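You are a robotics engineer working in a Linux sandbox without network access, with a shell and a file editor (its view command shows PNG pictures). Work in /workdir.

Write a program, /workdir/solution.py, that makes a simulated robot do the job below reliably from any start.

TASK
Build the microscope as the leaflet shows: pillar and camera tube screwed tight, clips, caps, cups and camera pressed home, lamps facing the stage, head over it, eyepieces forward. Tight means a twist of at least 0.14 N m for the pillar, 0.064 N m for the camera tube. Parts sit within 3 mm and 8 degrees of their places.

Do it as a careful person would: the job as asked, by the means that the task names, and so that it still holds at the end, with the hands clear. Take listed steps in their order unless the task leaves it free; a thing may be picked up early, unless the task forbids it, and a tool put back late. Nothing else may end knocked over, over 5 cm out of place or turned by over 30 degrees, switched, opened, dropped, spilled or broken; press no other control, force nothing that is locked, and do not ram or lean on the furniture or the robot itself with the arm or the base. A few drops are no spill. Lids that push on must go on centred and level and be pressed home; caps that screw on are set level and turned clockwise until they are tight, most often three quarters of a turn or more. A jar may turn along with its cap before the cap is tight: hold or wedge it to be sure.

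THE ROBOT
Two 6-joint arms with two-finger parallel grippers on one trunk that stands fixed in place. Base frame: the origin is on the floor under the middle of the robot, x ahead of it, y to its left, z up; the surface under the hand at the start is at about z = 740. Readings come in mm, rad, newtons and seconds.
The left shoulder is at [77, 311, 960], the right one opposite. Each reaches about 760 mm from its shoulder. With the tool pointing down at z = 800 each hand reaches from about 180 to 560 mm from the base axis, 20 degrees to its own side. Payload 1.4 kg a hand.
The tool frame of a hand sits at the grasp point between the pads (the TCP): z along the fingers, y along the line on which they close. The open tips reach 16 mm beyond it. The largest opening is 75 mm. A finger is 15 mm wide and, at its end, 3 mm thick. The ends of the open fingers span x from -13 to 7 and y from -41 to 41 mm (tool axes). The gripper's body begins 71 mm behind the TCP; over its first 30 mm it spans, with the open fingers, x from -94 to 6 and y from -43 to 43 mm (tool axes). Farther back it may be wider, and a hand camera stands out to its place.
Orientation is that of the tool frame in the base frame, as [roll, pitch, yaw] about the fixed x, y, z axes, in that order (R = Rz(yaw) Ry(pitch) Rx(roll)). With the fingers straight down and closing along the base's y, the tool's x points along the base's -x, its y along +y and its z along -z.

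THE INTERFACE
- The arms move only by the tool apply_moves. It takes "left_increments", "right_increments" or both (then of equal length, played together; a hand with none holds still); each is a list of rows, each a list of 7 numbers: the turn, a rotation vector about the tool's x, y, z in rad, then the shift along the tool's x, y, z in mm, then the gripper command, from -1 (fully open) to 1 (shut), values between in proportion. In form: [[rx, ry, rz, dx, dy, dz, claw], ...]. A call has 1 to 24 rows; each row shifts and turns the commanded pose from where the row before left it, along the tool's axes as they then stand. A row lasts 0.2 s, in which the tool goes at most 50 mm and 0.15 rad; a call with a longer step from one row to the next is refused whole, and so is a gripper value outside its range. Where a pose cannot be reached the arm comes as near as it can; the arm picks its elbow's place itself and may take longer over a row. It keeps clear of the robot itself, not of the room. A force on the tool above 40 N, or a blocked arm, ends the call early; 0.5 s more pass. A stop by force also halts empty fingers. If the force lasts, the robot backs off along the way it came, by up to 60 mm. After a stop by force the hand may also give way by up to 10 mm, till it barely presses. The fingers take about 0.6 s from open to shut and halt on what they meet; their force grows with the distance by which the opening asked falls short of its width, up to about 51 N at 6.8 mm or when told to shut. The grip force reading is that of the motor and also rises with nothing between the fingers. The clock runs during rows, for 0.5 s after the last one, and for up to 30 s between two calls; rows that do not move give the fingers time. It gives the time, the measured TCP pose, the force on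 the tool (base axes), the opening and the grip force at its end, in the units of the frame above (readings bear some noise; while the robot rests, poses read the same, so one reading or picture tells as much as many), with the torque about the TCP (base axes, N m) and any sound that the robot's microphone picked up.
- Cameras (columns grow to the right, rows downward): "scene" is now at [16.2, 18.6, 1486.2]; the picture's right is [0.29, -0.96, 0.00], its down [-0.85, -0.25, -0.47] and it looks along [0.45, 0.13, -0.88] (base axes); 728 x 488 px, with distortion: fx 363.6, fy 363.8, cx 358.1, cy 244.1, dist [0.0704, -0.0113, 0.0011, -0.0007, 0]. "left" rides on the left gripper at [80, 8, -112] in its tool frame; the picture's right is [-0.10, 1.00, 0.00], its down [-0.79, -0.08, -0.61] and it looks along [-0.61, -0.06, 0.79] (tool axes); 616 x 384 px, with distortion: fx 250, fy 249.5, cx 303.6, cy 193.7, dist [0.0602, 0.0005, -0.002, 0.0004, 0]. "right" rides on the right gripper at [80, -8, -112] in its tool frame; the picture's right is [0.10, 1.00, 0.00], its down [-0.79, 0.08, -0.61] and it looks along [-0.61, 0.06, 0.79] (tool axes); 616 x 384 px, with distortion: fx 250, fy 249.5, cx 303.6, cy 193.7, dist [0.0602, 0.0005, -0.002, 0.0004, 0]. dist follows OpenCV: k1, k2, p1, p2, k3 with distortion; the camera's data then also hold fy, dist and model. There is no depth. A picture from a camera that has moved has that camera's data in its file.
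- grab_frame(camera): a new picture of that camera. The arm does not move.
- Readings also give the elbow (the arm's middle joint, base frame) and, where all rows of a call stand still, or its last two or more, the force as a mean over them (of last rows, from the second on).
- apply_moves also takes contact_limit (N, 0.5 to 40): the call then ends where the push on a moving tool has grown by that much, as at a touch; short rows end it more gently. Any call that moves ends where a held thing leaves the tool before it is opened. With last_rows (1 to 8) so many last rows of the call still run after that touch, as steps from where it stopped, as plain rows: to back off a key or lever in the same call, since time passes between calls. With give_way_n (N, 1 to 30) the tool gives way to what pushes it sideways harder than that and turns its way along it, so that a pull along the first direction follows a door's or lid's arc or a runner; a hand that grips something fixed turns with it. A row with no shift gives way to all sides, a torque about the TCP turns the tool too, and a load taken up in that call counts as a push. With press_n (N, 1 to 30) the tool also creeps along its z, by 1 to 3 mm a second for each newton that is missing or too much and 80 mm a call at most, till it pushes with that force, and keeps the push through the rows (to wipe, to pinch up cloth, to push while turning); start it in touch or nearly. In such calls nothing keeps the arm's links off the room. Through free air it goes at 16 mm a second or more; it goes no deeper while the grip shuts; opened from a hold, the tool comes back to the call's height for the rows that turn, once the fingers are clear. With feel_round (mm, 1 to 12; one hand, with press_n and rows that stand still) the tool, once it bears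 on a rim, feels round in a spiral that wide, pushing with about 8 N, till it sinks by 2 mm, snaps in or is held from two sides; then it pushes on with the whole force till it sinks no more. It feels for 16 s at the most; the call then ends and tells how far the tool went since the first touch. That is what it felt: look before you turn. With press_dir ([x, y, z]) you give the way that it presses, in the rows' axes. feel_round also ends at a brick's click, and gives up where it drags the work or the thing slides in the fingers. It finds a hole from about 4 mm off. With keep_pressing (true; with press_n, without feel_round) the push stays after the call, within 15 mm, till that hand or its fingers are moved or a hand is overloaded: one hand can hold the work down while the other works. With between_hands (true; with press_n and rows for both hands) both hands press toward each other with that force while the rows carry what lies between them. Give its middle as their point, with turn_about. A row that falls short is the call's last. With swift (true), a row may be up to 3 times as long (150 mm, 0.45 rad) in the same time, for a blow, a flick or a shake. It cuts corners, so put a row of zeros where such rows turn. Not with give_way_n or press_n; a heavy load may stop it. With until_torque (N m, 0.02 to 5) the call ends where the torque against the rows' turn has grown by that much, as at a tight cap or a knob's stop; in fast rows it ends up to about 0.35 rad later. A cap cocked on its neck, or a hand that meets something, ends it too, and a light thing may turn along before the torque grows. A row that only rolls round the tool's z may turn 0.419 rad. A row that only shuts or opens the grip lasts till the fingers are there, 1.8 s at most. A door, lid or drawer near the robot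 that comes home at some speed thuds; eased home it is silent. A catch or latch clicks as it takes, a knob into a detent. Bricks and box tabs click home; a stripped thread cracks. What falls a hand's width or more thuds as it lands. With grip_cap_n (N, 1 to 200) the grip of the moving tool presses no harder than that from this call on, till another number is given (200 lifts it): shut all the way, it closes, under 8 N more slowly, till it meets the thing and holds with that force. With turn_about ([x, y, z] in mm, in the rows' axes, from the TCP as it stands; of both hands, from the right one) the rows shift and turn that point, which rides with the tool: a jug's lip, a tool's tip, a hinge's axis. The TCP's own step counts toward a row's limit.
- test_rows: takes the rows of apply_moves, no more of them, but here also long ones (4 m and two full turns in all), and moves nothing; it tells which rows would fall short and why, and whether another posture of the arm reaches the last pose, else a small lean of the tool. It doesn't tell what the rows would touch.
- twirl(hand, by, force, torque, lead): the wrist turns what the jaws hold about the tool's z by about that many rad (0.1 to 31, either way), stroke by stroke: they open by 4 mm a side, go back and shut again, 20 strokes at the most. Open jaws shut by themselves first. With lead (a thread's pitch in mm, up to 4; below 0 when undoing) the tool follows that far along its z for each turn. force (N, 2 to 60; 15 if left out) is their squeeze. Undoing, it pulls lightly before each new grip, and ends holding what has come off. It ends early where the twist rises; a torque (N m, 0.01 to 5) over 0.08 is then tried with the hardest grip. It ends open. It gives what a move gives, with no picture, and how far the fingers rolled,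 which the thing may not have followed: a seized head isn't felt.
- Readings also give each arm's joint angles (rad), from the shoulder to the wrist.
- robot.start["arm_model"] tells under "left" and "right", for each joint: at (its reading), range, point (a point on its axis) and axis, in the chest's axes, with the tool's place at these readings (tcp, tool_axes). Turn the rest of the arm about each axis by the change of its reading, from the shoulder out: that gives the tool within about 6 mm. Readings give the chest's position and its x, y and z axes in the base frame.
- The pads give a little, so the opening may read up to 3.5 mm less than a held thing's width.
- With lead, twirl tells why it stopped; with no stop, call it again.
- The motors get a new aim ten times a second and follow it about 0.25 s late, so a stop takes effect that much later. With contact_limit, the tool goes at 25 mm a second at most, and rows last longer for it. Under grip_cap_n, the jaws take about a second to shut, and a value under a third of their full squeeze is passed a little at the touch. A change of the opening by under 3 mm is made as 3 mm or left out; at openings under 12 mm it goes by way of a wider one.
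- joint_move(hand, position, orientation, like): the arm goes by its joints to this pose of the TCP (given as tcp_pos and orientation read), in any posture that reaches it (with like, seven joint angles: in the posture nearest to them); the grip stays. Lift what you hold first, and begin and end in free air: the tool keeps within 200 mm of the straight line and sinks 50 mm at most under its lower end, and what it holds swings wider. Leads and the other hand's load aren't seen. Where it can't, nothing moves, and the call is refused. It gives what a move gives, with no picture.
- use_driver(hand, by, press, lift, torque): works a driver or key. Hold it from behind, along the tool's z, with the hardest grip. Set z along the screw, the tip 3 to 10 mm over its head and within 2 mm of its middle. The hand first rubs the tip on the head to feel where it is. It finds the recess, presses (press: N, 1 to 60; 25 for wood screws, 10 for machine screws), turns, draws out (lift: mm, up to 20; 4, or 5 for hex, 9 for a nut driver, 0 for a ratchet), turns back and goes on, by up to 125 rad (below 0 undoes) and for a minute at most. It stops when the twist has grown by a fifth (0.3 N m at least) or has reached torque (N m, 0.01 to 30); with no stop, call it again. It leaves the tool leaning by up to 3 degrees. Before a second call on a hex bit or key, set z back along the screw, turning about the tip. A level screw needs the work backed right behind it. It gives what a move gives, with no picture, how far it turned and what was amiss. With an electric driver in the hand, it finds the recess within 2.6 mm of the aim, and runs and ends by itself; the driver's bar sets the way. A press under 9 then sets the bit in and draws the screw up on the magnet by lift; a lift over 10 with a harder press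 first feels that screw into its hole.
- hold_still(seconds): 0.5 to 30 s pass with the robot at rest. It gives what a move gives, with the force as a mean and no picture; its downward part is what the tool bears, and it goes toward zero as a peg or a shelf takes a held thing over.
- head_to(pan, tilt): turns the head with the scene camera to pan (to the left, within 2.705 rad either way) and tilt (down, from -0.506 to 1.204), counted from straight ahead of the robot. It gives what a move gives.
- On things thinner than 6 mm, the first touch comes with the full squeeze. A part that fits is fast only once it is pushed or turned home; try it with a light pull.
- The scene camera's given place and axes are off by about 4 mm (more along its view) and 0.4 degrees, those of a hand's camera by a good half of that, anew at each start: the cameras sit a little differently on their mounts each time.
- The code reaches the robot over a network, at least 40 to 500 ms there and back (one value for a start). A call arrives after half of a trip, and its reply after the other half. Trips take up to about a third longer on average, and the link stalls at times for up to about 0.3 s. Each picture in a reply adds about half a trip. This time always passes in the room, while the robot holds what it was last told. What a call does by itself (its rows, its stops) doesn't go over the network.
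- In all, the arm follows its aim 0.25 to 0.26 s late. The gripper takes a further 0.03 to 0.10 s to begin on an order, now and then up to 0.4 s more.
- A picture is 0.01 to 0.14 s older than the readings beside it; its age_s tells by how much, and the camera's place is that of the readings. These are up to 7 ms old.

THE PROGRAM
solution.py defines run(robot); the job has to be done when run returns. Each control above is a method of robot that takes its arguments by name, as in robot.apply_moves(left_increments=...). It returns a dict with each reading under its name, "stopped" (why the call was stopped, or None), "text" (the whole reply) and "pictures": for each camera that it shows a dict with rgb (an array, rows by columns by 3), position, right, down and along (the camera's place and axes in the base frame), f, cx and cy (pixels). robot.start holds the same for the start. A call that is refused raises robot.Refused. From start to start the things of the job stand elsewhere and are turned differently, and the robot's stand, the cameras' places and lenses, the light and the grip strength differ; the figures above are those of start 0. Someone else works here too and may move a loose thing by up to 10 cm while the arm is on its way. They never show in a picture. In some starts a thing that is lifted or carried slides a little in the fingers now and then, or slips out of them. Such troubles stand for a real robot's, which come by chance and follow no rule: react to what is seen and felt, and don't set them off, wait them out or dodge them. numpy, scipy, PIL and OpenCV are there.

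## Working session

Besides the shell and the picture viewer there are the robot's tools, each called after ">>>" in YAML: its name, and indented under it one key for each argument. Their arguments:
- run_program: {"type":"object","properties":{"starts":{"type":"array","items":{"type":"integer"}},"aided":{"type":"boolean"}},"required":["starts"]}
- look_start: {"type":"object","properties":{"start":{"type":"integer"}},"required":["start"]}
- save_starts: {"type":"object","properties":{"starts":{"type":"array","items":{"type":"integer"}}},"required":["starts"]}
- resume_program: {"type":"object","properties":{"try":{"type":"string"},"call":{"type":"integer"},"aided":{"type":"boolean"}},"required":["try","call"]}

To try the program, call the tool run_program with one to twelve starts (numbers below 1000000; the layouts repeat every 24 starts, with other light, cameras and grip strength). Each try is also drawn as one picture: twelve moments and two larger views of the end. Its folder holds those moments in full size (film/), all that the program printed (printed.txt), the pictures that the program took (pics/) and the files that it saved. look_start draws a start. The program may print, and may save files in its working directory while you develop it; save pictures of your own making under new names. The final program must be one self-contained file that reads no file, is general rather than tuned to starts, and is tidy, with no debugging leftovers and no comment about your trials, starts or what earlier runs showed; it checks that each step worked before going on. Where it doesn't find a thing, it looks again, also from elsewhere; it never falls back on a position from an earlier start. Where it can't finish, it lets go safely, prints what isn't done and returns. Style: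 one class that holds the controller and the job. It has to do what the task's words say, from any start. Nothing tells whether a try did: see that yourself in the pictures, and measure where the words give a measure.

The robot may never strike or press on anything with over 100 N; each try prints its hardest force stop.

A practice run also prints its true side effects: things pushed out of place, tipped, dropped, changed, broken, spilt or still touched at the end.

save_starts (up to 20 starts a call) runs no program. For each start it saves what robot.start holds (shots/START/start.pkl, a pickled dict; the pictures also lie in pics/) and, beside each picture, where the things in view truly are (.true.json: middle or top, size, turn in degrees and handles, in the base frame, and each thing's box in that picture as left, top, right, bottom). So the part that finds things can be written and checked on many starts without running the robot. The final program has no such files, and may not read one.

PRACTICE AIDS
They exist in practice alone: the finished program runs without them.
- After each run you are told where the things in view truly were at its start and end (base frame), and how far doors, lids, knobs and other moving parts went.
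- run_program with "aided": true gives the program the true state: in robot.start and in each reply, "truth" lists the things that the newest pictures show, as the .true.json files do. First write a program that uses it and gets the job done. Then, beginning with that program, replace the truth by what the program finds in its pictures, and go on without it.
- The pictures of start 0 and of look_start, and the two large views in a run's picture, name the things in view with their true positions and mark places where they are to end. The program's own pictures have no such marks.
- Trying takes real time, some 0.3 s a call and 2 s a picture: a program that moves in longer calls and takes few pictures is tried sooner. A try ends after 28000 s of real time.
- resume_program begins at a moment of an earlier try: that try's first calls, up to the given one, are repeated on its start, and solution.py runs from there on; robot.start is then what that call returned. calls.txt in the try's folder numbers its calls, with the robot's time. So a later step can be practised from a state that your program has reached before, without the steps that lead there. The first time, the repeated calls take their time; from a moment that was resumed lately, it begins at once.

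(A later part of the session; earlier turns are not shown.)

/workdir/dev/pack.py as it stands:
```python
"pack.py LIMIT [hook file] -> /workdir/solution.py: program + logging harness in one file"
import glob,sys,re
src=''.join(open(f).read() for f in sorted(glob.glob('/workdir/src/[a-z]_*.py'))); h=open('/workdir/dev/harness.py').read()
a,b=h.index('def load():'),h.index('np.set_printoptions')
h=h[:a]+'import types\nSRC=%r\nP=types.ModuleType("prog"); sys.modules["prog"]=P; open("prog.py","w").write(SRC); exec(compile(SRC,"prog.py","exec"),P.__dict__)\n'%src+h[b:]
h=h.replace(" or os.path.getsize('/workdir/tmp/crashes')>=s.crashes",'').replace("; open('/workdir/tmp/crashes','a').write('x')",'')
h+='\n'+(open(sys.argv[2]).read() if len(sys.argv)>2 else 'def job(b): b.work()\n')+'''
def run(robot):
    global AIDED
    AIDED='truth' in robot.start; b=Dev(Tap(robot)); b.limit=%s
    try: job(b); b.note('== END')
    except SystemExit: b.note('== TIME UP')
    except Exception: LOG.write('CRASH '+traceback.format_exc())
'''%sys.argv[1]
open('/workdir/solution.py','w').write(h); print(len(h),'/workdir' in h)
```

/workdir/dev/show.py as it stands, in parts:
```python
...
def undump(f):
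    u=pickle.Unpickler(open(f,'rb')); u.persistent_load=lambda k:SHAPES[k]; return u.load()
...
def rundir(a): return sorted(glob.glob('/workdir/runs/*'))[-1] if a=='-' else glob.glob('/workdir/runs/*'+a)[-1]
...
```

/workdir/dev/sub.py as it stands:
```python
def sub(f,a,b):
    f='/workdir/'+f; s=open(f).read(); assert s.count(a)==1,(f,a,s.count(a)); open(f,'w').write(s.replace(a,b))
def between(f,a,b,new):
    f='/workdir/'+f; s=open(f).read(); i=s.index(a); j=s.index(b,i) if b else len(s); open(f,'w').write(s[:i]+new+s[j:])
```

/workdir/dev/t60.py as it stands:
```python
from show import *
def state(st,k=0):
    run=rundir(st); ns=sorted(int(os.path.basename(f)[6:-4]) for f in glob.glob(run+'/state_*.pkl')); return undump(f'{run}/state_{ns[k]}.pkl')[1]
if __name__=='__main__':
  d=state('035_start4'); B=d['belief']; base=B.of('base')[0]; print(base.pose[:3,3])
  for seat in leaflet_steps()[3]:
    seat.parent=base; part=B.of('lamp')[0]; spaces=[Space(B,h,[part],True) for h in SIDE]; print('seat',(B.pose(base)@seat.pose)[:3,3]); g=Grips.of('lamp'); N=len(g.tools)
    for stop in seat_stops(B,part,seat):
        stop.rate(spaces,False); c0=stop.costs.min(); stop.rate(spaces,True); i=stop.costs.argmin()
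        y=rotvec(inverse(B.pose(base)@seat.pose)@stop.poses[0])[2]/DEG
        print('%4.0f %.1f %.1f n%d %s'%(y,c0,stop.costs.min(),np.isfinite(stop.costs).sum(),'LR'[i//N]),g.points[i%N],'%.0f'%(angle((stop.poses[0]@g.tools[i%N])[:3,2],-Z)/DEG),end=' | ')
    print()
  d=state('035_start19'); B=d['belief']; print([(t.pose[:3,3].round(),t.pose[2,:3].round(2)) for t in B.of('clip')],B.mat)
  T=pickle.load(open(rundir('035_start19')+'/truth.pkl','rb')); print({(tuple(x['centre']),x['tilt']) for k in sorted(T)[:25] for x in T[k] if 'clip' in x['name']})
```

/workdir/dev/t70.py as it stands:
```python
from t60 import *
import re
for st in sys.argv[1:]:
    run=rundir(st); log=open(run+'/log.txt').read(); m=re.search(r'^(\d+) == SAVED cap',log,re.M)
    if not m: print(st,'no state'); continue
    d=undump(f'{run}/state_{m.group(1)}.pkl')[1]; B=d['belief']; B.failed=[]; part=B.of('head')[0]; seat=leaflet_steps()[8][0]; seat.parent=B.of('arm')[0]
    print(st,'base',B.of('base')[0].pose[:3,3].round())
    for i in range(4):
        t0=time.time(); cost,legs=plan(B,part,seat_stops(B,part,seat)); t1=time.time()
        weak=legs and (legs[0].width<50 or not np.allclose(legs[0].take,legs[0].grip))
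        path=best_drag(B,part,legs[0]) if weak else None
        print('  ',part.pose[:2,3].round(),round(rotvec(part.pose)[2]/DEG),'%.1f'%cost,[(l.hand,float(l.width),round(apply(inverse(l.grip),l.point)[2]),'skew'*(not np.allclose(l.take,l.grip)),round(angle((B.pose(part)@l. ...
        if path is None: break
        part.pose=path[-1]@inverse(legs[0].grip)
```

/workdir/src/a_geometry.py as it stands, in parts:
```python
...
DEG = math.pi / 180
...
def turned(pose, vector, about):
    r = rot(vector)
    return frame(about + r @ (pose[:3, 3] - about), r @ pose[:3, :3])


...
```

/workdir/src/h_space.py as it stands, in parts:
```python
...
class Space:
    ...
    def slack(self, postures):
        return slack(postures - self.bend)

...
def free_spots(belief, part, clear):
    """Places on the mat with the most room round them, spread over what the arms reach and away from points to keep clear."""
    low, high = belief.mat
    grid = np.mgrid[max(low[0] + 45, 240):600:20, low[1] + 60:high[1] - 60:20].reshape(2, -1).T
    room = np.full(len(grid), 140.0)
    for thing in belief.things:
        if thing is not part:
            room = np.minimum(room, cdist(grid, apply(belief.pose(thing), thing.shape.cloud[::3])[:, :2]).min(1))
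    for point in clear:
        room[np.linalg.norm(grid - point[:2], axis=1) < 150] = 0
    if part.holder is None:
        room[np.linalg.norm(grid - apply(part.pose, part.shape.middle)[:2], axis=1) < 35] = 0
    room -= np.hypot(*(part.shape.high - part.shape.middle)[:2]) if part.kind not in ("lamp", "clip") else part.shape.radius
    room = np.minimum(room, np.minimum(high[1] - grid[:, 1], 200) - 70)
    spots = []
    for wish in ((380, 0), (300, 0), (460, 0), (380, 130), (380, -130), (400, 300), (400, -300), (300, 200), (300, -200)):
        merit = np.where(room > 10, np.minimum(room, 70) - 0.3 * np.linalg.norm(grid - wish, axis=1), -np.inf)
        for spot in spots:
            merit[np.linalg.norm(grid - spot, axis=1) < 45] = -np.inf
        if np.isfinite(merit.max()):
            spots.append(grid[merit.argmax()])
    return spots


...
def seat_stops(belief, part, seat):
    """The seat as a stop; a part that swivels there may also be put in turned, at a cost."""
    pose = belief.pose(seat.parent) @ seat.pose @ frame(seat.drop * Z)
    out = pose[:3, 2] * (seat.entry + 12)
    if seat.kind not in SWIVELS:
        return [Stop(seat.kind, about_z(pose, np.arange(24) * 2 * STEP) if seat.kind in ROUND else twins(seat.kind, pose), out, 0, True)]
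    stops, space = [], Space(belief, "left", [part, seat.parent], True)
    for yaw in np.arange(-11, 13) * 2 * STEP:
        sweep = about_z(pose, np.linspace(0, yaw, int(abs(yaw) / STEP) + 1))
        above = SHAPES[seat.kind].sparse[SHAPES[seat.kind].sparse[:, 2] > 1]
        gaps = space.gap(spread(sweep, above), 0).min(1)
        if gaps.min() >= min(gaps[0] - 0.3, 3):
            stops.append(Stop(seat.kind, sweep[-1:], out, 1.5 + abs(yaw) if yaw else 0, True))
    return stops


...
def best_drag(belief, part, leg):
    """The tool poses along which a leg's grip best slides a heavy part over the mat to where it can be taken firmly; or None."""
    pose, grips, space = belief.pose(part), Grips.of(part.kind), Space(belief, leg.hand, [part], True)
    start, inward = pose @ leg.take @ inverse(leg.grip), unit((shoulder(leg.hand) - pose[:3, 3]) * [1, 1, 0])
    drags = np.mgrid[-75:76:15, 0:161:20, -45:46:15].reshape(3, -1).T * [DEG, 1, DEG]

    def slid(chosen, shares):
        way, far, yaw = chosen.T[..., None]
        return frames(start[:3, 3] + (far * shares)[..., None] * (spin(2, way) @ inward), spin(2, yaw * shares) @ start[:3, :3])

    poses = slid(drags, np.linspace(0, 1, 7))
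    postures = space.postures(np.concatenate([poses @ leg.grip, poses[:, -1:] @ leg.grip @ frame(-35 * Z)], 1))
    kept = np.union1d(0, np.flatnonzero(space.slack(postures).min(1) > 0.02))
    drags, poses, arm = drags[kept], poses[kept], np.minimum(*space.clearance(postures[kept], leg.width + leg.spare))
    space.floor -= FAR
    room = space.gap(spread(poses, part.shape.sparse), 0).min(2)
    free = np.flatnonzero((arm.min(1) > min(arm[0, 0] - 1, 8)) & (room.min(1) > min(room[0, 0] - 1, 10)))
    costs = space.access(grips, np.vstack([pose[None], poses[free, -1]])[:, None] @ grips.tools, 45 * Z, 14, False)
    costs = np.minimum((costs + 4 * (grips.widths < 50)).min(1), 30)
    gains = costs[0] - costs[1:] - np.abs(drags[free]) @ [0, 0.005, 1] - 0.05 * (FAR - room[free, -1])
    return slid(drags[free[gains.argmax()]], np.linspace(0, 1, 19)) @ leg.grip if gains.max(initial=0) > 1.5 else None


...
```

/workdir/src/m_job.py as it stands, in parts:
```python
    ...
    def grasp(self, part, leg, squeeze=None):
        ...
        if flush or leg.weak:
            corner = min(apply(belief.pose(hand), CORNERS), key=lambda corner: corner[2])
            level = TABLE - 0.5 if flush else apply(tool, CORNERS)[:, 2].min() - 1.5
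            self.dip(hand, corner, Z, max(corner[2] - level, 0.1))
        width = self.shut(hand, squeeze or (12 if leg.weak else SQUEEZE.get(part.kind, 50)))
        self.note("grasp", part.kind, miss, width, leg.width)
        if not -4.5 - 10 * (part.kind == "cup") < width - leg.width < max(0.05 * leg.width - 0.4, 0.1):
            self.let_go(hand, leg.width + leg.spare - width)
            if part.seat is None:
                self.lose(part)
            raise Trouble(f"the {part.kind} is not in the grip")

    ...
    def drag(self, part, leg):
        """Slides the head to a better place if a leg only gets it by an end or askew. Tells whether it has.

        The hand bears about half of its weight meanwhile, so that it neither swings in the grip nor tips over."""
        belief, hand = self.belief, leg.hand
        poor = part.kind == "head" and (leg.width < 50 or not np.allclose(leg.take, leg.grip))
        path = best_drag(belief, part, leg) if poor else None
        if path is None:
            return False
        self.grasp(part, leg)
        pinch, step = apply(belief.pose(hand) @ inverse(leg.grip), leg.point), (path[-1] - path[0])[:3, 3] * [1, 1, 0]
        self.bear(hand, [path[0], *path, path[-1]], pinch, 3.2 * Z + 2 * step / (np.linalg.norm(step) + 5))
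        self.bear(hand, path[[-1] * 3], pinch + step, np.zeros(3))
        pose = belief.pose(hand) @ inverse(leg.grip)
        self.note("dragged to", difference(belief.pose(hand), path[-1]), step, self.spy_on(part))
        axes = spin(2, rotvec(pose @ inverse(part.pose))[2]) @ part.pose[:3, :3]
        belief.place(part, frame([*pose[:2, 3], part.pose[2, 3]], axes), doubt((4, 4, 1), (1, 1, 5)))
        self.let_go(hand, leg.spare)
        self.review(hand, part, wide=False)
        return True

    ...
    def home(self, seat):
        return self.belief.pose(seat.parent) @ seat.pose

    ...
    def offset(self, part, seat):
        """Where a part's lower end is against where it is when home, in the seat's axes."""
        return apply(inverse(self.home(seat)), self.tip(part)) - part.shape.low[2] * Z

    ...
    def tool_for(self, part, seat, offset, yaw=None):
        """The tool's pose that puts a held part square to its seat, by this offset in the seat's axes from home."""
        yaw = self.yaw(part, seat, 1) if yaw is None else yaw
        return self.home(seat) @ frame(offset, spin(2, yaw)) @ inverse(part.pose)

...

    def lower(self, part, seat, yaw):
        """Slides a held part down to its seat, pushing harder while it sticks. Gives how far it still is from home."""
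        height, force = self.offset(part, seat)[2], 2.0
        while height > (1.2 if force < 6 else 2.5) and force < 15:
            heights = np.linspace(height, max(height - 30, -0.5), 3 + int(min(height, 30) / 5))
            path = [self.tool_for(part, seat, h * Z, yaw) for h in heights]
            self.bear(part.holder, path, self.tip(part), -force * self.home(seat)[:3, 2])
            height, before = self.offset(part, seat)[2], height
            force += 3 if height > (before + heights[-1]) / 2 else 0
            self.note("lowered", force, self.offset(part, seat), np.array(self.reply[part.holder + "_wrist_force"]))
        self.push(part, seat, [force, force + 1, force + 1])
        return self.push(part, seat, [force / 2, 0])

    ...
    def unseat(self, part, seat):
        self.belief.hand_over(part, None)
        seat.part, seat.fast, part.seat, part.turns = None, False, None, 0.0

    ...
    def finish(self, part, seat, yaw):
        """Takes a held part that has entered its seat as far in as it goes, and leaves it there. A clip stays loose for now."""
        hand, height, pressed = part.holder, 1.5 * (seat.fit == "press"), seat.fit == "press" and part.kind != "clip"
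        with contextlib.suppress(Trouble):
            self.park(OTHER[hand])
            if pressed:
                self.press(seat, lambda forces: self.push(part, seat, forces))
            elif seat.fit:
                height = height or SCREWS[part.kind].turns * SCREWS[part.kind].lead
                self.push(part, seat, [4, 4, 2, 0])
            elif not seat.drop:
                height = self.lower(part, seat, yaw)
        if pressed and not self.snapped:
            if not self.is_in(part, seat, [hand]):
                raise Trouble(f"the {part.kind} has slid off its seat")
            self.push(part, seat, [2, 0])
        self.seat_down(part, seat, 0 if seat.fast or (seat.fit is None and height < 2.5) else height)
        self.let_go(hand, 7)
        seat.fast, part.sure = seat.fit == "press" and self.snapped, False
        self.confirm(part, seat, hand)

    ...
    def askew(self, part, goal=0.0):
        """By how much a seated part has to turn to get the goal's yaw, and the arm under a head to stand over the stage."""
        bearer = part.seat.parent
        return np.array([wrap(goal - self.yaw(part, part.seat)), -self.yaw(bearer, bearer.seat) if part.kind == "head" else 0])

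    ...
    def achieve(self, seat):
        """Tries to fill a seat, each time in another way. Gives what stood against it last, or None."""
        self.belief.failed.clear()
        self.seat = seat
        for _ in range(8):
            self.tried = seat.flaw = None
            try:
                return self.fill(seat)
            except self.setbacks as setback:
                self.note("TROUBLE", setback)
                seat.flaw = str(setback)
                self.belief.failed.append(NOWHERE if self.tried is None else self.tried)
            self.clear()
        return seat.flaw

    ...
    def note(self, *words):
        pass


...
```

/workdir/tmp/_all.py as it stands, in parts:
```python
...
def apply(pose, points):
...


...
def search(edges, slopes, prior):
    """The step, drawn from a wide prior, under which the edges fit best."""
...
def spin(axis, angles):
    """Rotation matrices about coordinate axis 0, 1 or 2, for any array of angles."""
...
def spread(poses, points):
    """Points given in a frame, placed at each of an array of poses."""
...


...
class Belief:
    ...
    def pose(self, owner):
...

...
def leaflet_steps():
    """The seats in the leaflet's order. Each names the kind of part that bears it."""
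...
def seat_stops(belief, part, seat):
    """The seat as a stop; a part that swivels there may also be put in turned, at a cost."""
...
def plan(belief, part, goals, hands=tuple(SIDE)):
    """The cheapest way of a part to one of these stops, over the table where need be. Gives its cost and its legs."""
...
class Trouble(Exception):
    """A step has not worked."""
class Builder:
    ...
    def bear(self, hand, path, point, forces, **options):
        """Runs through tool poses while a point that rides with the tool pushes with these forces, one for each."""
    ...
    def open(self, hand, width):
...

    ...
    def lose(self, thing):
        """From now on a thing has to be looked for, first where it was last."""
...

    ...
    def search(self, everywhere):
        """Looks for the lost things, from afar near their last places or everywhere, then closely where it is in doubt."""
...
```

```bash
cd /workdir/dev; cat > t93.py <<'EOF'
from t60 import *
import re, lib, inspect
np.set_printoptions(precision=2,suppress=True,linewidth=200)
def tell(B,part,legs):
    for l in legs:
        T=l.goal@l.grip; print('   ',l.hand,'w',l.width,'pt',l.point,'skew'*(not np.allclose(l.take,l.grip)),'goal at',l.goal[:3,3].round(),'up in part',l.goal[2,:3],'tool z',T[:3,2], 'near x',apply(l.goal,part.shape.cloud)[:,0].min().round())
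for st in sys.argv[1:]:
    run=rundir(st); m=re.search(r'^(\d+) == SAVED cap',open(run+'/log.txt').read(),re.M)
    B=undump(f'{run}/state_{m.group(1)}.pkl')[1]['belief']; B.failed=[]; part=B.of('head')[0]; seat=leaflet_steps()[8][0]; seat.parent=B.of('arm')[0]; print(st,B.mat[0],part.pose[:3,3])
    x0=B.mat[0,0]
    for margin in (0,10,20,30):
        B.mat[0,0]=x0+margin
        cost,legs=plan(B,part,seat_stops(B,part,seat)); print(margin,cost); tell(B,part,legs)
EOF
(python t93.py 045_start184 > ../tmp/a.txt 2>&1 &); python t93.py 048_start208; sleep 4; cat ../tmp/a.txt
```

```text
048_start208 [ 296.02 -436.8 ] [ 746.38 -154.2   776.98]
0 14.300422507812183
    right w 61.5 pt [ 0. -0. 17.]  goal at [309.  95. 772.] up in part [-0.95 -0.3   0.11] tool z [ 0.16  0.88 -0.44] near x 272.0
    left w 36.0 pt [-37.  -38.5  42. ]  goal at [517.  67. 857.] up in part [-0.    0.01  1.  ] tool z [ 0.08 -0.96 -0.26] near x 445.0
10 14.898032111335128
    right w 61.5 pt [ 0. -0. 17.]  goal at [328.  80. 772.] up in part [-0.95 -0.3   0.11] tool z [-0.38  0.77 -0.52] near x 297.0
    left w 36.0 pt [-37.  -38.5  42. ]  goal at [517.  67. 857.] up in part [-0.    0.01  1.  ] tool z [ 0.08 -0.86 -0.5 ] near x 445.0
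20 19.719965399319697
    right w 30.0 pt [-28.   -50.4   72.31] skew goal at [517.  67. 857.] up in part [-0.    0.01  1.  ] tool z [0.99 0.08 0.14] near x 445.0
30 19.719965399319697
    right w 30.0 pt [-28.   -50.4   72.31] skew goal at [517.  67. 857.] up in part [-0.    0.01  1.  ] tool z [0.99 0.08 0.14] near x 445.0
045_start184 [ 294.26 -438.06] [ 741.08 -160.25  776.99]
0 14.272781694417967
    right w 61.5 pt [ 0.  0. 17.]  goal at [307.  93. 772.] up in part [-0.95 -0.3   0.11] tool z [ 0.16  0.88 -0.44] near x 270.0
    left w 36.0 pt [-37.  -38.5  42. ]  goal at [513.  64. 857.] up in part [-0.    0.01  1.  ] tool z [ 0.06 -0.96 -0.26] near x 442.0
10 13.947651548571105
    right w 61.5 pt [ 0.  0. 17.]  goal at [326. 119. 772.] up in part [-0.95 -0.3   0.11] tool z [-0.3   0.84 -0.44] near x 295.0
    left w 36.0 pt [-37.  -38.5  42. ]  goal at [513.  64. 857.] up in part [-0.    0.01  1.  ] tool z [ 0.06 -0.92 -0.38] near x 442.0
20 19.56393530931821
    right w 30.0 pt [-28.   -50.4   72.31] skew goal at [513.  64. 857.] up in part [-0.    0.01  1.  ] tool z [0.99 0.06 0.14] near x 442.0
30 19.56393530931821
    right w 30.0 pt [-28.   -50.4   72.31] skew goal at [513.  64. 857.] up in part [-0.    0.01  1.  ] tool z [0.99 0.06 0.14] near x 442.0
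```

```bash
cd /workdir/dev; sed -i 's/for margin in (0,10,20,30)/for margin in (4,7,13,16)/' t93.py; (python t93.py 045_start184 > ../tmp/a.txt 2>&1 &); python t93.py 048_start208; sleep 4; cat ../tmp/a.txt
```

```text
048_start208 [ 296.02 -436.8 ] [ 746.38 -154.2   776.98]
4 14.616522878672434
    right w 61.5 pt [ 0. -0. 17.]  goal at [313.  95. 772.] up in part [-0.95 -0.3   0.11] tool z [ 0.16  0.88 -0.44] near x 276.0
    left w 36.0 pt [-37.  -38.5  42. ]  goal at [517.  67. 857.] up in part [-0.    0.01  1.  ] tool z [ 0.08 -0.96 -0.26] near x 445.0
7 14.905557058187023
    right w 61.5 pt [ 0. -0. 17.]  goal at [325.  80. 772.] up in part [-0.95 -0.3   0.11] tool z [-0.38  0.77 -0.52] near x 294.0
    left w 36.0 pt [-37.  -38.5  42. ]  goal at [517.  67. 857.] up in part [-0.    0.01  1.  ] tool z [ 0.08 -0.86 -0.5 ] near x 445.0
13 14.954953606318432
    right w 61.5 pt [ 0. -0. 17.]  goal at [322. 112. 772.] up in part [-0.95 -0.3   0.11] tool z [ 0.48  0.71 -0.52] near x 284.0
    left w 36.0 pt [-37.  -38.5  42. ]  goal at [517.  67. 857.] up in part [-0.    0.01  1.  ] tool z [ 0.08 -0.96 -0.26] near x 445.0
16 19.719965399319697
    right w 30.0 pt [-28.   -50.4   72.31] skew goal at [517.  67. 857.] up in part [-0.    0.01  1.  ] tool z [0.99 0.08 0.14] near x 445.0
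045_start184 [ 294.26 -438.06] [ 741.08 -160.25  776.99]
4 14.622043610044964
    right w 61.5 pt [ 0.  0. 17.]  goal at [320.  79. 772.] up in part [-0.95 -0.3   0.11] tool z [-0.38  0.77 -0.52] near x 289.0
    left w 36.0 pt [-37.  -38.5  42. ]  goal at [513.  64. 857.] up in part [-0.    0.01  1.  ] tool z [ 0.06 -0.92 -0.38] near x 442.0
7 14.630489900029135
    right w 61.5 pt [ 0.  0. 17.]  goal at [323.  79. 772.] up in part [-0.95 -0.3   0.11] tool z [-0.38  0.77 -0.52] near x 292.0
    left w 36.0 pt [-37.  -38.5  42. ]  goal at [513.  64. 857.] up in part [-0.    0.01  1.  ] tool z [ 0.06 -0.92 -0.38] near x 442.0
13 15.198668517869923
    right w 61.5 pt [ 0.  0. 17.]  goal at [320.  90. 772.] up in part [-0.95 -0.3   0.11] tool z [ 0.48  0.71 -0.52] near x 283.0
    left w 36.0 pt [-37.  -38.5  42. ]  goal at [513.  64. 857.] up in part [-0.    0.01  1.  ] tool z [ 0.06 -0.96 -0.26] near x 442.0
16 19.56393530931821
    right w 30.0 pt [-28.   -50.4   72.31] skew goal at [513.  64. 857.] up in part [-0.    0.01  1.  ] tool z [0.99 0.06 0.14] near x 442.0
```

```bash
cd /workdir/dev; cat mock.py; python story.py 048 | cut -c1-700
```

```text
"mock.py RUN state: runs the job from a saved state in a perfect kinematic world (smoke test of code paths)"
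from show import *
import traceback
run=rundir(sys.argv[1]); n,d=undump(f'{run}/state_{sys.argv[2]}.pkl')
start=pickle.load(open('/workdir/shots/0/start.pkl','rb'))
class Mock:
    class Refused(Exception): pass
    def __init__(s,reads): s.start=dict(start); s.q=dict(reads); s.w={h:75. for h in SIDE}; s.n=0; s.start=s.reply()
    def reply(s):
        r=dict(start); r.update(stopped=None,text=''); s.n+=1
        for h in SIDE:
            q=s.q[h]*np.where([1,0,0,0,1,1],-SIDE[h],1); T=forward(h,s.q[h])
            r[h+'_joint angles']=[q[0],q[1],0,q[2],q[3],q[4]+math.pi/2,q[5]]; r[h+'_tcp_pos']=T[:3,3]; r[h+'_orientation']=Rotation.from_matrix(T[:3,:3]).as_euler('xyz'); r[h+'_width']=s.w[h]
            r[h+'_wrist_torque']=np.zeros(3); r[h+'_wrist_force']=np.zeros(3)
        return r
    def apply_moves(s,**k):
        for h in SIDE:
            if h+'_increments' in k:
                T=b.aim[h]
                for row in k[h+'_increments']: T=T@frame(row[3:6],rot(np.array(row[:3])))
                q=backward(h,T); lag=q-b.lead(h,q)-b.belief.push[h]*(1/STIFFNESS+b.belief.errors[b.belief.span(h,FLEX)])-s.q[h]; f=b.friction(h,q); s.q[h]=s.q[h]+lag-np.clip(lag,-f,f)
                s.w[h]=(1-row[6])*37.5 if row[6]<1 else (s.want if 'grip_cap_n' in k else s.w[h])
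        return s.reply()
    def joint_move(s,hand,position,orientation,**k):
        h=hand; q=backward(h,frame(position,Rotation.from_euler('xyz',orientation).as_matrix())); lag=q-b.lead(h,q)-b.belief.push[h]*(1/STIFFNESS+b.belief.errors[b.belief.span(h,FLEX)])-s.q[h]; f=b.friction(h,q); s.q[h]=s.q[h]+lag-np.clip(lag,-f,f)
        return s.reply()
    def grab_frame(s,camera):
        p=dict(start['pictures'][camera])
        if camera in SIDE:
            C=forward(camera,s.q[camera])@inverse(tool_pose(start,camera))@Picture(p,np.ones(3,np.float32)).read; p.update(position=C[:3,3],right=C[:3,0],down=C[:3,1],along=C[:3,2])
        return {'pictures':{camera:p}}
Belief.observe=lambda s,name,pic,thing,least=0,extra=None: 0.8 if extra is None else (0.8,50,np.zeros(6))
class M(Builder):
    def note(s,*w):
        if w[0] in os.environ.get('SAY','TROUBLE,TROUBLE in recovery,plan,stroke,inspected,bedded,room').split(','): print(s.robot.n,*w,flush=True)
    def spy(s,*a): return ''
    spy_on=spy
    def survey(s): pass
    def push(s,*a): super().push(*a); return 0
    def is_in(s,*a): super().is_in(*a); return True
    def twist(s,*a): return -1
    def grasp(s,part,leg,squeeze=None): s.robot.want=leg.width-1; return super().grasp(part,leg,squeeze)
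    def press(s,seat,push): push(np.array([3.,3])); s.snapped=seat.fast=True
b=M(Mock(d['belief'].read)); b.__dict__.update({k:v for k,v in d.items() if k in('belief','steps','gripped')}); b.take(b.robot.start); b.aim={h:forward(h,b.belief.read[h]) for h in SIDE}
for st in b.steps:
    for seat in st: seat.flaw='x'
if len(sys.argv)>3: exec(sys.argv[3])
t0=time.time(); b.work(); print('calls',b.robot.n,'cpu',time.time()-t0)
048_start196 filt:156 plat:123 {160 arm has been moved; 252 left arm stopped: out of reach} clip:458 {351 something is in way at clip; 404 POP; 541 clip does not lie over plate x2} clip:125 lamp:166 lamp:134 pill:174 slee:42 FAILED arm:248 {1399 left arm stopped: stopped in row 24 (left hand): arm was blocked; 1400 R: left arm stopped: stopped in row 3 (left hand): force on tool passe; 1401 R: left arm stopped: stopped in row 7 (left hand): force on tool passe; 1402 R: left arm stopped: stopped in row 6 (left hand): force on tool passe; 1405 R: left arm stopped: stopped in row 2 (left hand): force on tool passe; 1405 ABANDON left; 1494 tube has been moved; 1521 arm is not in grip x2; 1545 ca
048_start200 filt:299 {116 (clip LOST clip LOST); 186 filter is not in grip; 214 left arm stopped: stopped in row 7 (left hand): held thing left tool} plat:79 clip:192 {407 left arm cannot reach; 422 R: clip could not be laid down flat} clip:103 lamp:62 lamp:129 pill:158 slee:39 arm:103 cap:96 head:221 {1304 arm is not seen where it was; 1347 R: head could not be laid down flat} tube:171 head:17 came:87 {1693 left arm stopped: stopped in row 6 (left hand): held thing left tool} eyep:40 eyep:43 cup:49 cup:40 head:34 lamp:29 lamp:21 head:32 
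048_start202 filt:140 plat:77 clip:83 clip:149 lamp:100 {452 left arm stopped: out of reach} lamp:112 pill:154 slee:40 arm:73 cap:42 head:137 tube:182 head:88 came:48 eyep:44 eyep:45 cup:41 cup:41 head:34 lamp:16 lamp:25 
048_start203 filt:127 plat:96 clip:80 clip:120 lamp:68 lamp:99 pill:171 slee:35 arm:44 cap:47 head:121 tube:199 head:73 came:43 eyep:42 eyep:42 cup:39 cup:46 head:33 lamp:26 lamp:31 
048_start204 filt:139 plat:75 clip:87 clip:121 lamp:87 lamp:112 pill:171 slee:41 arm:64 cap:38 head:56 tube:122 head:43 came:62 eyep:37 eyep:41 cup:49 cup:57 head:33 lamp:20 lamp:17 
048_start206 filt:144 plat:66 clip:233 clip:284 lamp:55 lamp:115 pill:150 slee:39 arm:56 cap:41 head:58 tube:155 head:78 came:53 eyep:51 eyep:40 cup:41 cup:43 head:39 lamp:23 lamp:18 head:33 
048_start207 filt:143 plat:113 clip:122 clip:146 lamp:88 {543 something is in way at lamp} lamp:133 pill:158 slee:38 arm:85 cap:124 {1026 no hand reaches cap and its seat} head:128 {1185 right arm stopped: stopped in row 13 (right hand): held thing left too} tube:169 head:56 {1452 cup has been moved} came:88 {1521 something is in way at camera} eyep:30 eyep:44 cup:66 cup:39 head:47 lamp:16 head:35 lamp:51 
048_start208 filt:204 {101 (lamp LOST)} plat:60 clip:156 clip:556 {453 no hand reaches clip and its seat; 534 clip is not in grip x2; 713 something is in way of clip; 802 right arm cannot reach; 826 clip has been moved} lamp:54 lamp:122 pill:143 slee:37 arm:41 cap:91 FAILED head:538 {1554 THUD; 1556 head has been moved; 1581 (head LOST); 1631 (head LOST); 1681 (head LOST); 1722 (head LOST); 1722 head is not found; 1772 (head LOST); 1772 head is not found; 1821 (head LOST); 1821 head is not found; 1863 (head LOST); 1863 head is not found; 1905 (head LOST); 1905 head is not found; 1960 (head LOST); 1960 head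 is not found; 2002 (head LOST); 2002 head is not found} 
048_start210 filt:163 plat:100 clip:92 clip:119 lamp:183 lamp:118 pill:149 slee:39 arm:78 cap:86 head:110 tube:164 head:18 came:52 eyep:62 {1477 eyepiece has been moved} eyep:43 cup:42 cup:74 lamp:34 lamp:21 
048_start211 filt:164 plat:60 clip:178 clip:326 {488 something is in way of clip; 509 no hand reaches clip and its seat} lamp:54 lamp:146 {802 left arm stopped: stopped in row 9 (left hand): held thing left tool} pill:135 slee:70 {1077 left arm stopped: stopped in row 8 (left hand): held thing left tool} arm:69 cap:39 head:152 tube:135 head:76 came:45 eyep:44 eyep:40 cup:44 cup:43 head:52 lamp:16 lamp:19 
048_start213 filt:152 plat:93 clip:160 clip:111 lamp:173 {565 left arm stopped: stopped in row 8 (left hand): held thing left tool} lamp:56 pill:165 slee:43 arm:77 cap:40 head:47 tube:137 head:44 came:44 eyep:33 eyep:45 cup:38 cup:70 {1463 cup has been moved} head:37 lamp:15 lamp:22 
048_start214 filt:140 plat:86 clip:152 clip:196 lamp:82 lamp:83 pill:136 slee:37 arm:66 cap:60 head:120 tube:140 head:40 came:45 eyep:36 eyep:40 cup:40 cup:50 head:35 lamp:17 lamp:24 
```

```bash
cd /workdir/dev; python - <<'EOF'
from sub import *
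sub('src/h_space.py','''    out = pose[:3, 2] * (seat.entry + 12)
''','''    out = pose[:3, 2] * (seat.entry + (28 if seat.kind in ("arm", "head") else 12))
''')
sub('src/h_space.py','''    grid = np.mgrid[max(low[0] + 45, 240):600:20,''','''    grid = np.mgrid[max(low[0] + 45 + 8 * (part.kind == "head"), 240):600:20,''')
sub('src/h_space.py','''    kept = np.union1d(0, np.flatnonzero(space.slack(postures).min(1) > 0.02))
''','''    on_mat = spread(poses[:, -1], part.shape.sparse)[..., 0].min(1) > belief.mat[0, 0] + 15
    kept = np.union1d(0, np.flatnonzero((space.slack(postures).min(1) > 0.02) & on_mat))
''')
sub('src/m_job.py','''        """Slides the head to a better place if a leg only gets it by an end or askew. Tells whether it has.''','''        """Slides the upright head to a better place if a leg only gets it by an end or askew. Tells whether it has.''')
sub('src/m_job.py','''poor = part.kind == "head" and (leg.width''','''poor = part.kind == "head" and part.pose[2, 2] > 0.9 and (leg.width''')
sub('src/m_job.py','''            if part.seat is None:
                self.lose(part)
            raise Trouble(f"the {part.kind} is not in the grip")''','''            bare = part.kind in ("arm", "head") and all(thing.holder is not part for thing in belief.things)
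            if part.seat and bare and width < 2 and len(belief.failed) > 1:
                self.unseat(part, part.seat)
            if part.seat is None:
                self.lose(part)
            raise Trouble(f"the {part.kind} is not in the grip")''')
sub('src/m_job.py','''    def lower(self, part, seat, yaw):''','''    def in_mouth(self, part, seat):
        """Whether a part has only just entered a deep seat, so that it would not stay there by itself."""
        return self.offset(part, seat)[2] > max(seat.entry - 12, 20)

    def rock(self, part, seat, yaw):
        """Rocks a held part round and round under a light push, when it has jammed in an upright seat."""
        tip, tool = self.tip(part), self.tool_for(part, seat, self.offset(part, seat)[2] * Z, yaw)
        ways = spin(2, np.arange(16) * math.pi / 4) @ X
        self.bear(part.holder, [turned(tool, 2 * DEG * way, tip) for way in ways], tip, 2.5 * ways - 4 * Z)
        self.note("rocked", self.offset(part, seat))

    def lower(self, part, seat, yaw):''')
sub('src/m_job.py','''            self.bear(part.holder, path, self.tip(part), -force * self.home(seat)[:3, 2])
''','''            self.bear(part.holder, path, self.tip(part), -force * self.home(seat)[:3, 2])
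            if force > 4 and seat.kind in ("sleeve", "arm", "head") and self.in_mouth(part, seat):
                self.rock(part, seat, yaw)
''')
sub('src/m_job.py','''        if pressed and not self.snapped:
            if not self.is_in''','''        if part.seat is None and seat.kind in ("sleeve", "arm", "head") and self.in_mouth(part, seat):
            raise Trouble(f"the {part.kind} jams on its way in")
        if pressed and not self.snapped:
            if not self.is_in''')
sub('src/m_job.py','''        return self.offset(part, seat)[2] > max(seat.entry - 12, 20)''','''        return seat.entry > 30 and self.offset(part, seat)[2] > seat.entry - 12''')
sub('src/m_job.py','''if force > 4 and seat.kind in ("sleeve", "arm", "head") and self''','''if force > 4 and self''')
sub('src/m_job.py','''if part.seat is None and seat.kind in ("sleeve", "arm", "head") and self''','''if part.seat is None and self''')
sub('src/m_job.py','''                seat.flaw = str(setback)
''','''                seat.flaw = str(setback)
                print(f"Setback with the {seat.kind}: {seat.flaw}.")
''')
EOF
grep -n "def turned" -A5 ../src/a_geometry.py; grep -n "def spread" -A4 ../src/a_geometry.py; cd ../runs; for r in 048_*; do echo $r $(grep SAVED $r/log.txt | tail -1); done; grep -h "lowered" 04[458]_*/log.txt | awk '$3+0<6' | awk '{gsub(/\[|\]/," "); if ($6+0>21) print}' | awk '{h=$6+0; if ((h>21&&h<34)||(h>76&&h<89)||h>146) print}' | head -20
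```

```text
65:def turned(pose, vector, about):
66-    r = rot(vector)
67-    return frame(about + r @ (pose[:3, 3] - about), r @ pose[:3, :3])
68-
69-
70-def nudged(pose, step):
048_start196 2228 == SAVED head clock 3642 cpu 332 real 5083
048_start200 2044 == SAVED head clock 3660 cpu 388 real 5342
048_start202 1671 == SAVED lamp clock 3183 cpu 277 real 4720
048_start203 1582 == SAVED lamp clock 2846 cpu 283 real 4381
048_start204 1472 == SAVED lamp clock 2990 cpu 322 real 4668
048_start206 1815 == SAVED head clock 3194 cpu 289 real 4748
048_start207 1919 == SAVED lamp clock 3471 cpu 354 real 5134
048_start208 2002 == SAVED head clock 4240 cpu 758 real 5409
048_start210 1747 == SAVED lamp clock 3575 cpu 326 real 5134
048_start211 1907 == SAVED lamp clock 3477 cpu 345 real 5283
048_start213 1602 == SAVED lamp clock 2888 cpu 267 real 4667
048_start214 1625 == SAVED lamp clock 3116 cpu 312 real 4638
1061 lowered 2.00  -1.   0.2 30.3    0.6 -1.1  2.7 
1115 lowered 5.00  -3.1  2.2 82.4   -2.6  2.8  5.3 
974 lowered 2.00  -0.3 -0.  28.3    1.7 -0.8  0.5 
1078 lowered 2.00  -1.2 -1.1 29.2   0.5 0.2 0.2 
1288 lowered 2.00  -1.1  0.8 31.8    0.6 -0.6 -1.1 
833 lowered 2.00  -0.7 -0.5 25.5    3.2 -1.9 -2.2 
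857 lowered 2.00  -1.3 -0.2 31.1    1.4 -0.4 -1.1 
849 lowered 2.00   0.1 -0.1 78.2   1.8 0.4 0.3 
994 lowered 2.00  -0.5  0.9 76.2    3.3 -1.9  1.4 
1383 lowered 2.00   0.2 -0.2 32.5   -0.1  0.5  0.6 
983 lowered 2.00  -0.2 -0.6 77.9    1.1 -0.4  0.8 
1024 lowered 2.00  -0.7  0.  30.9    0.9 -0.2 -0.4 
907 lowered 2.00  -1.3 -0.  79.5    0.1 -0.7  1.2 
775 lowered 2.00  -0.7  0.2 78.7    1.  -1.4  0.4 
779 lowered 2.00   0.2 -0.4 24.6    1.8 -0.7  1.5 
1023 lowered 2.00  -1.2 -0.4 24.7    0.2 -0.2  2.2 
1078 lowered 2.00  -0.8 -0.4 26.4    2.9 -2.3 -1.3 
977 lowered 2.00   1.1  1.9 79.9   1.3 0.  1.6 
1146 lowered 2.00  -0.2 -0.4 76.8    1.6 -0.1  1.8 
1213 lowered 2.00  -0.2 -0.7 32.8    0.1 -0.1 -2.  
```

```bash
cd /workdir/dev; (python t70.py 048_start207 048_start211 048_start202 > ../tmp/a.txt 2>&1 &); SAY="TROUBLE,plan,rocked,lowered" python mock.py 048_start196 1378 's=b.steps[6][0]; s.parent=b.belief.of("pillar")[0]; lw=b.lower; b.lower=lambda p,s,y:(b.rock(p,s,y),lw(p,s,y))[1]; b.build=lambda: b.achieve(s)' | cut -c1-200 | grep -v "^Not done"; sleep 8; cat ../tmp/a.txt; python build.py
```

```text
1 plan arm 6.08515358948403 [('left', np.float64(52.190619638533484))]
25 rocked [ 0.63 -2.17 48.55]
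26 lowered 2.0 [ 2.78  3.02 12.22] [0. 0. 0.]
27 lowered 2.0 [0.24 1.51 1.1 ] [0. 0. 0.]
calls 79 cpu 3.9560093879699707
3240 lines; longest 154 False False
```

```bash
cd /workdir/dev; sleep 10; cat ../tmp/a.txt; cp -r ../src ../bak/src_049; python pack.py 100
ls -la ../solution.py
```

```text
048_start207 base [527. 134. 739.]
   [ 653. -307.] -27 8.6 [('right', 36.0, 11, '', 75)] 3.8s 2.0s
   [ 567. -256.] -27 4.9 [('right', 56.0, 11, '', 15), ('left', 56.0, 11, '', 15)] 1.3s 0.0s
048_start211 base [452. 140. 740.]
   [671. -60.] 50 12.4 [('left', 61.5, 11, '', 58), ('right', 56.0, 11, '', 6)] 1.7s 0.0s
048_start202 base [526.  13. 740.]
   [ 653. -152.] 20 17.3 [('right', 30.0, 5, '', 64)] 1.5s 3.6s
   [ 643. -169.] 50 5.4 [('right', 56.0, 5, '', 52)] 0.4s 0.0s
197907 False
-rw-r--r-- 1 agent agent 197907 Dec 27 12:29 ../solution.py
```

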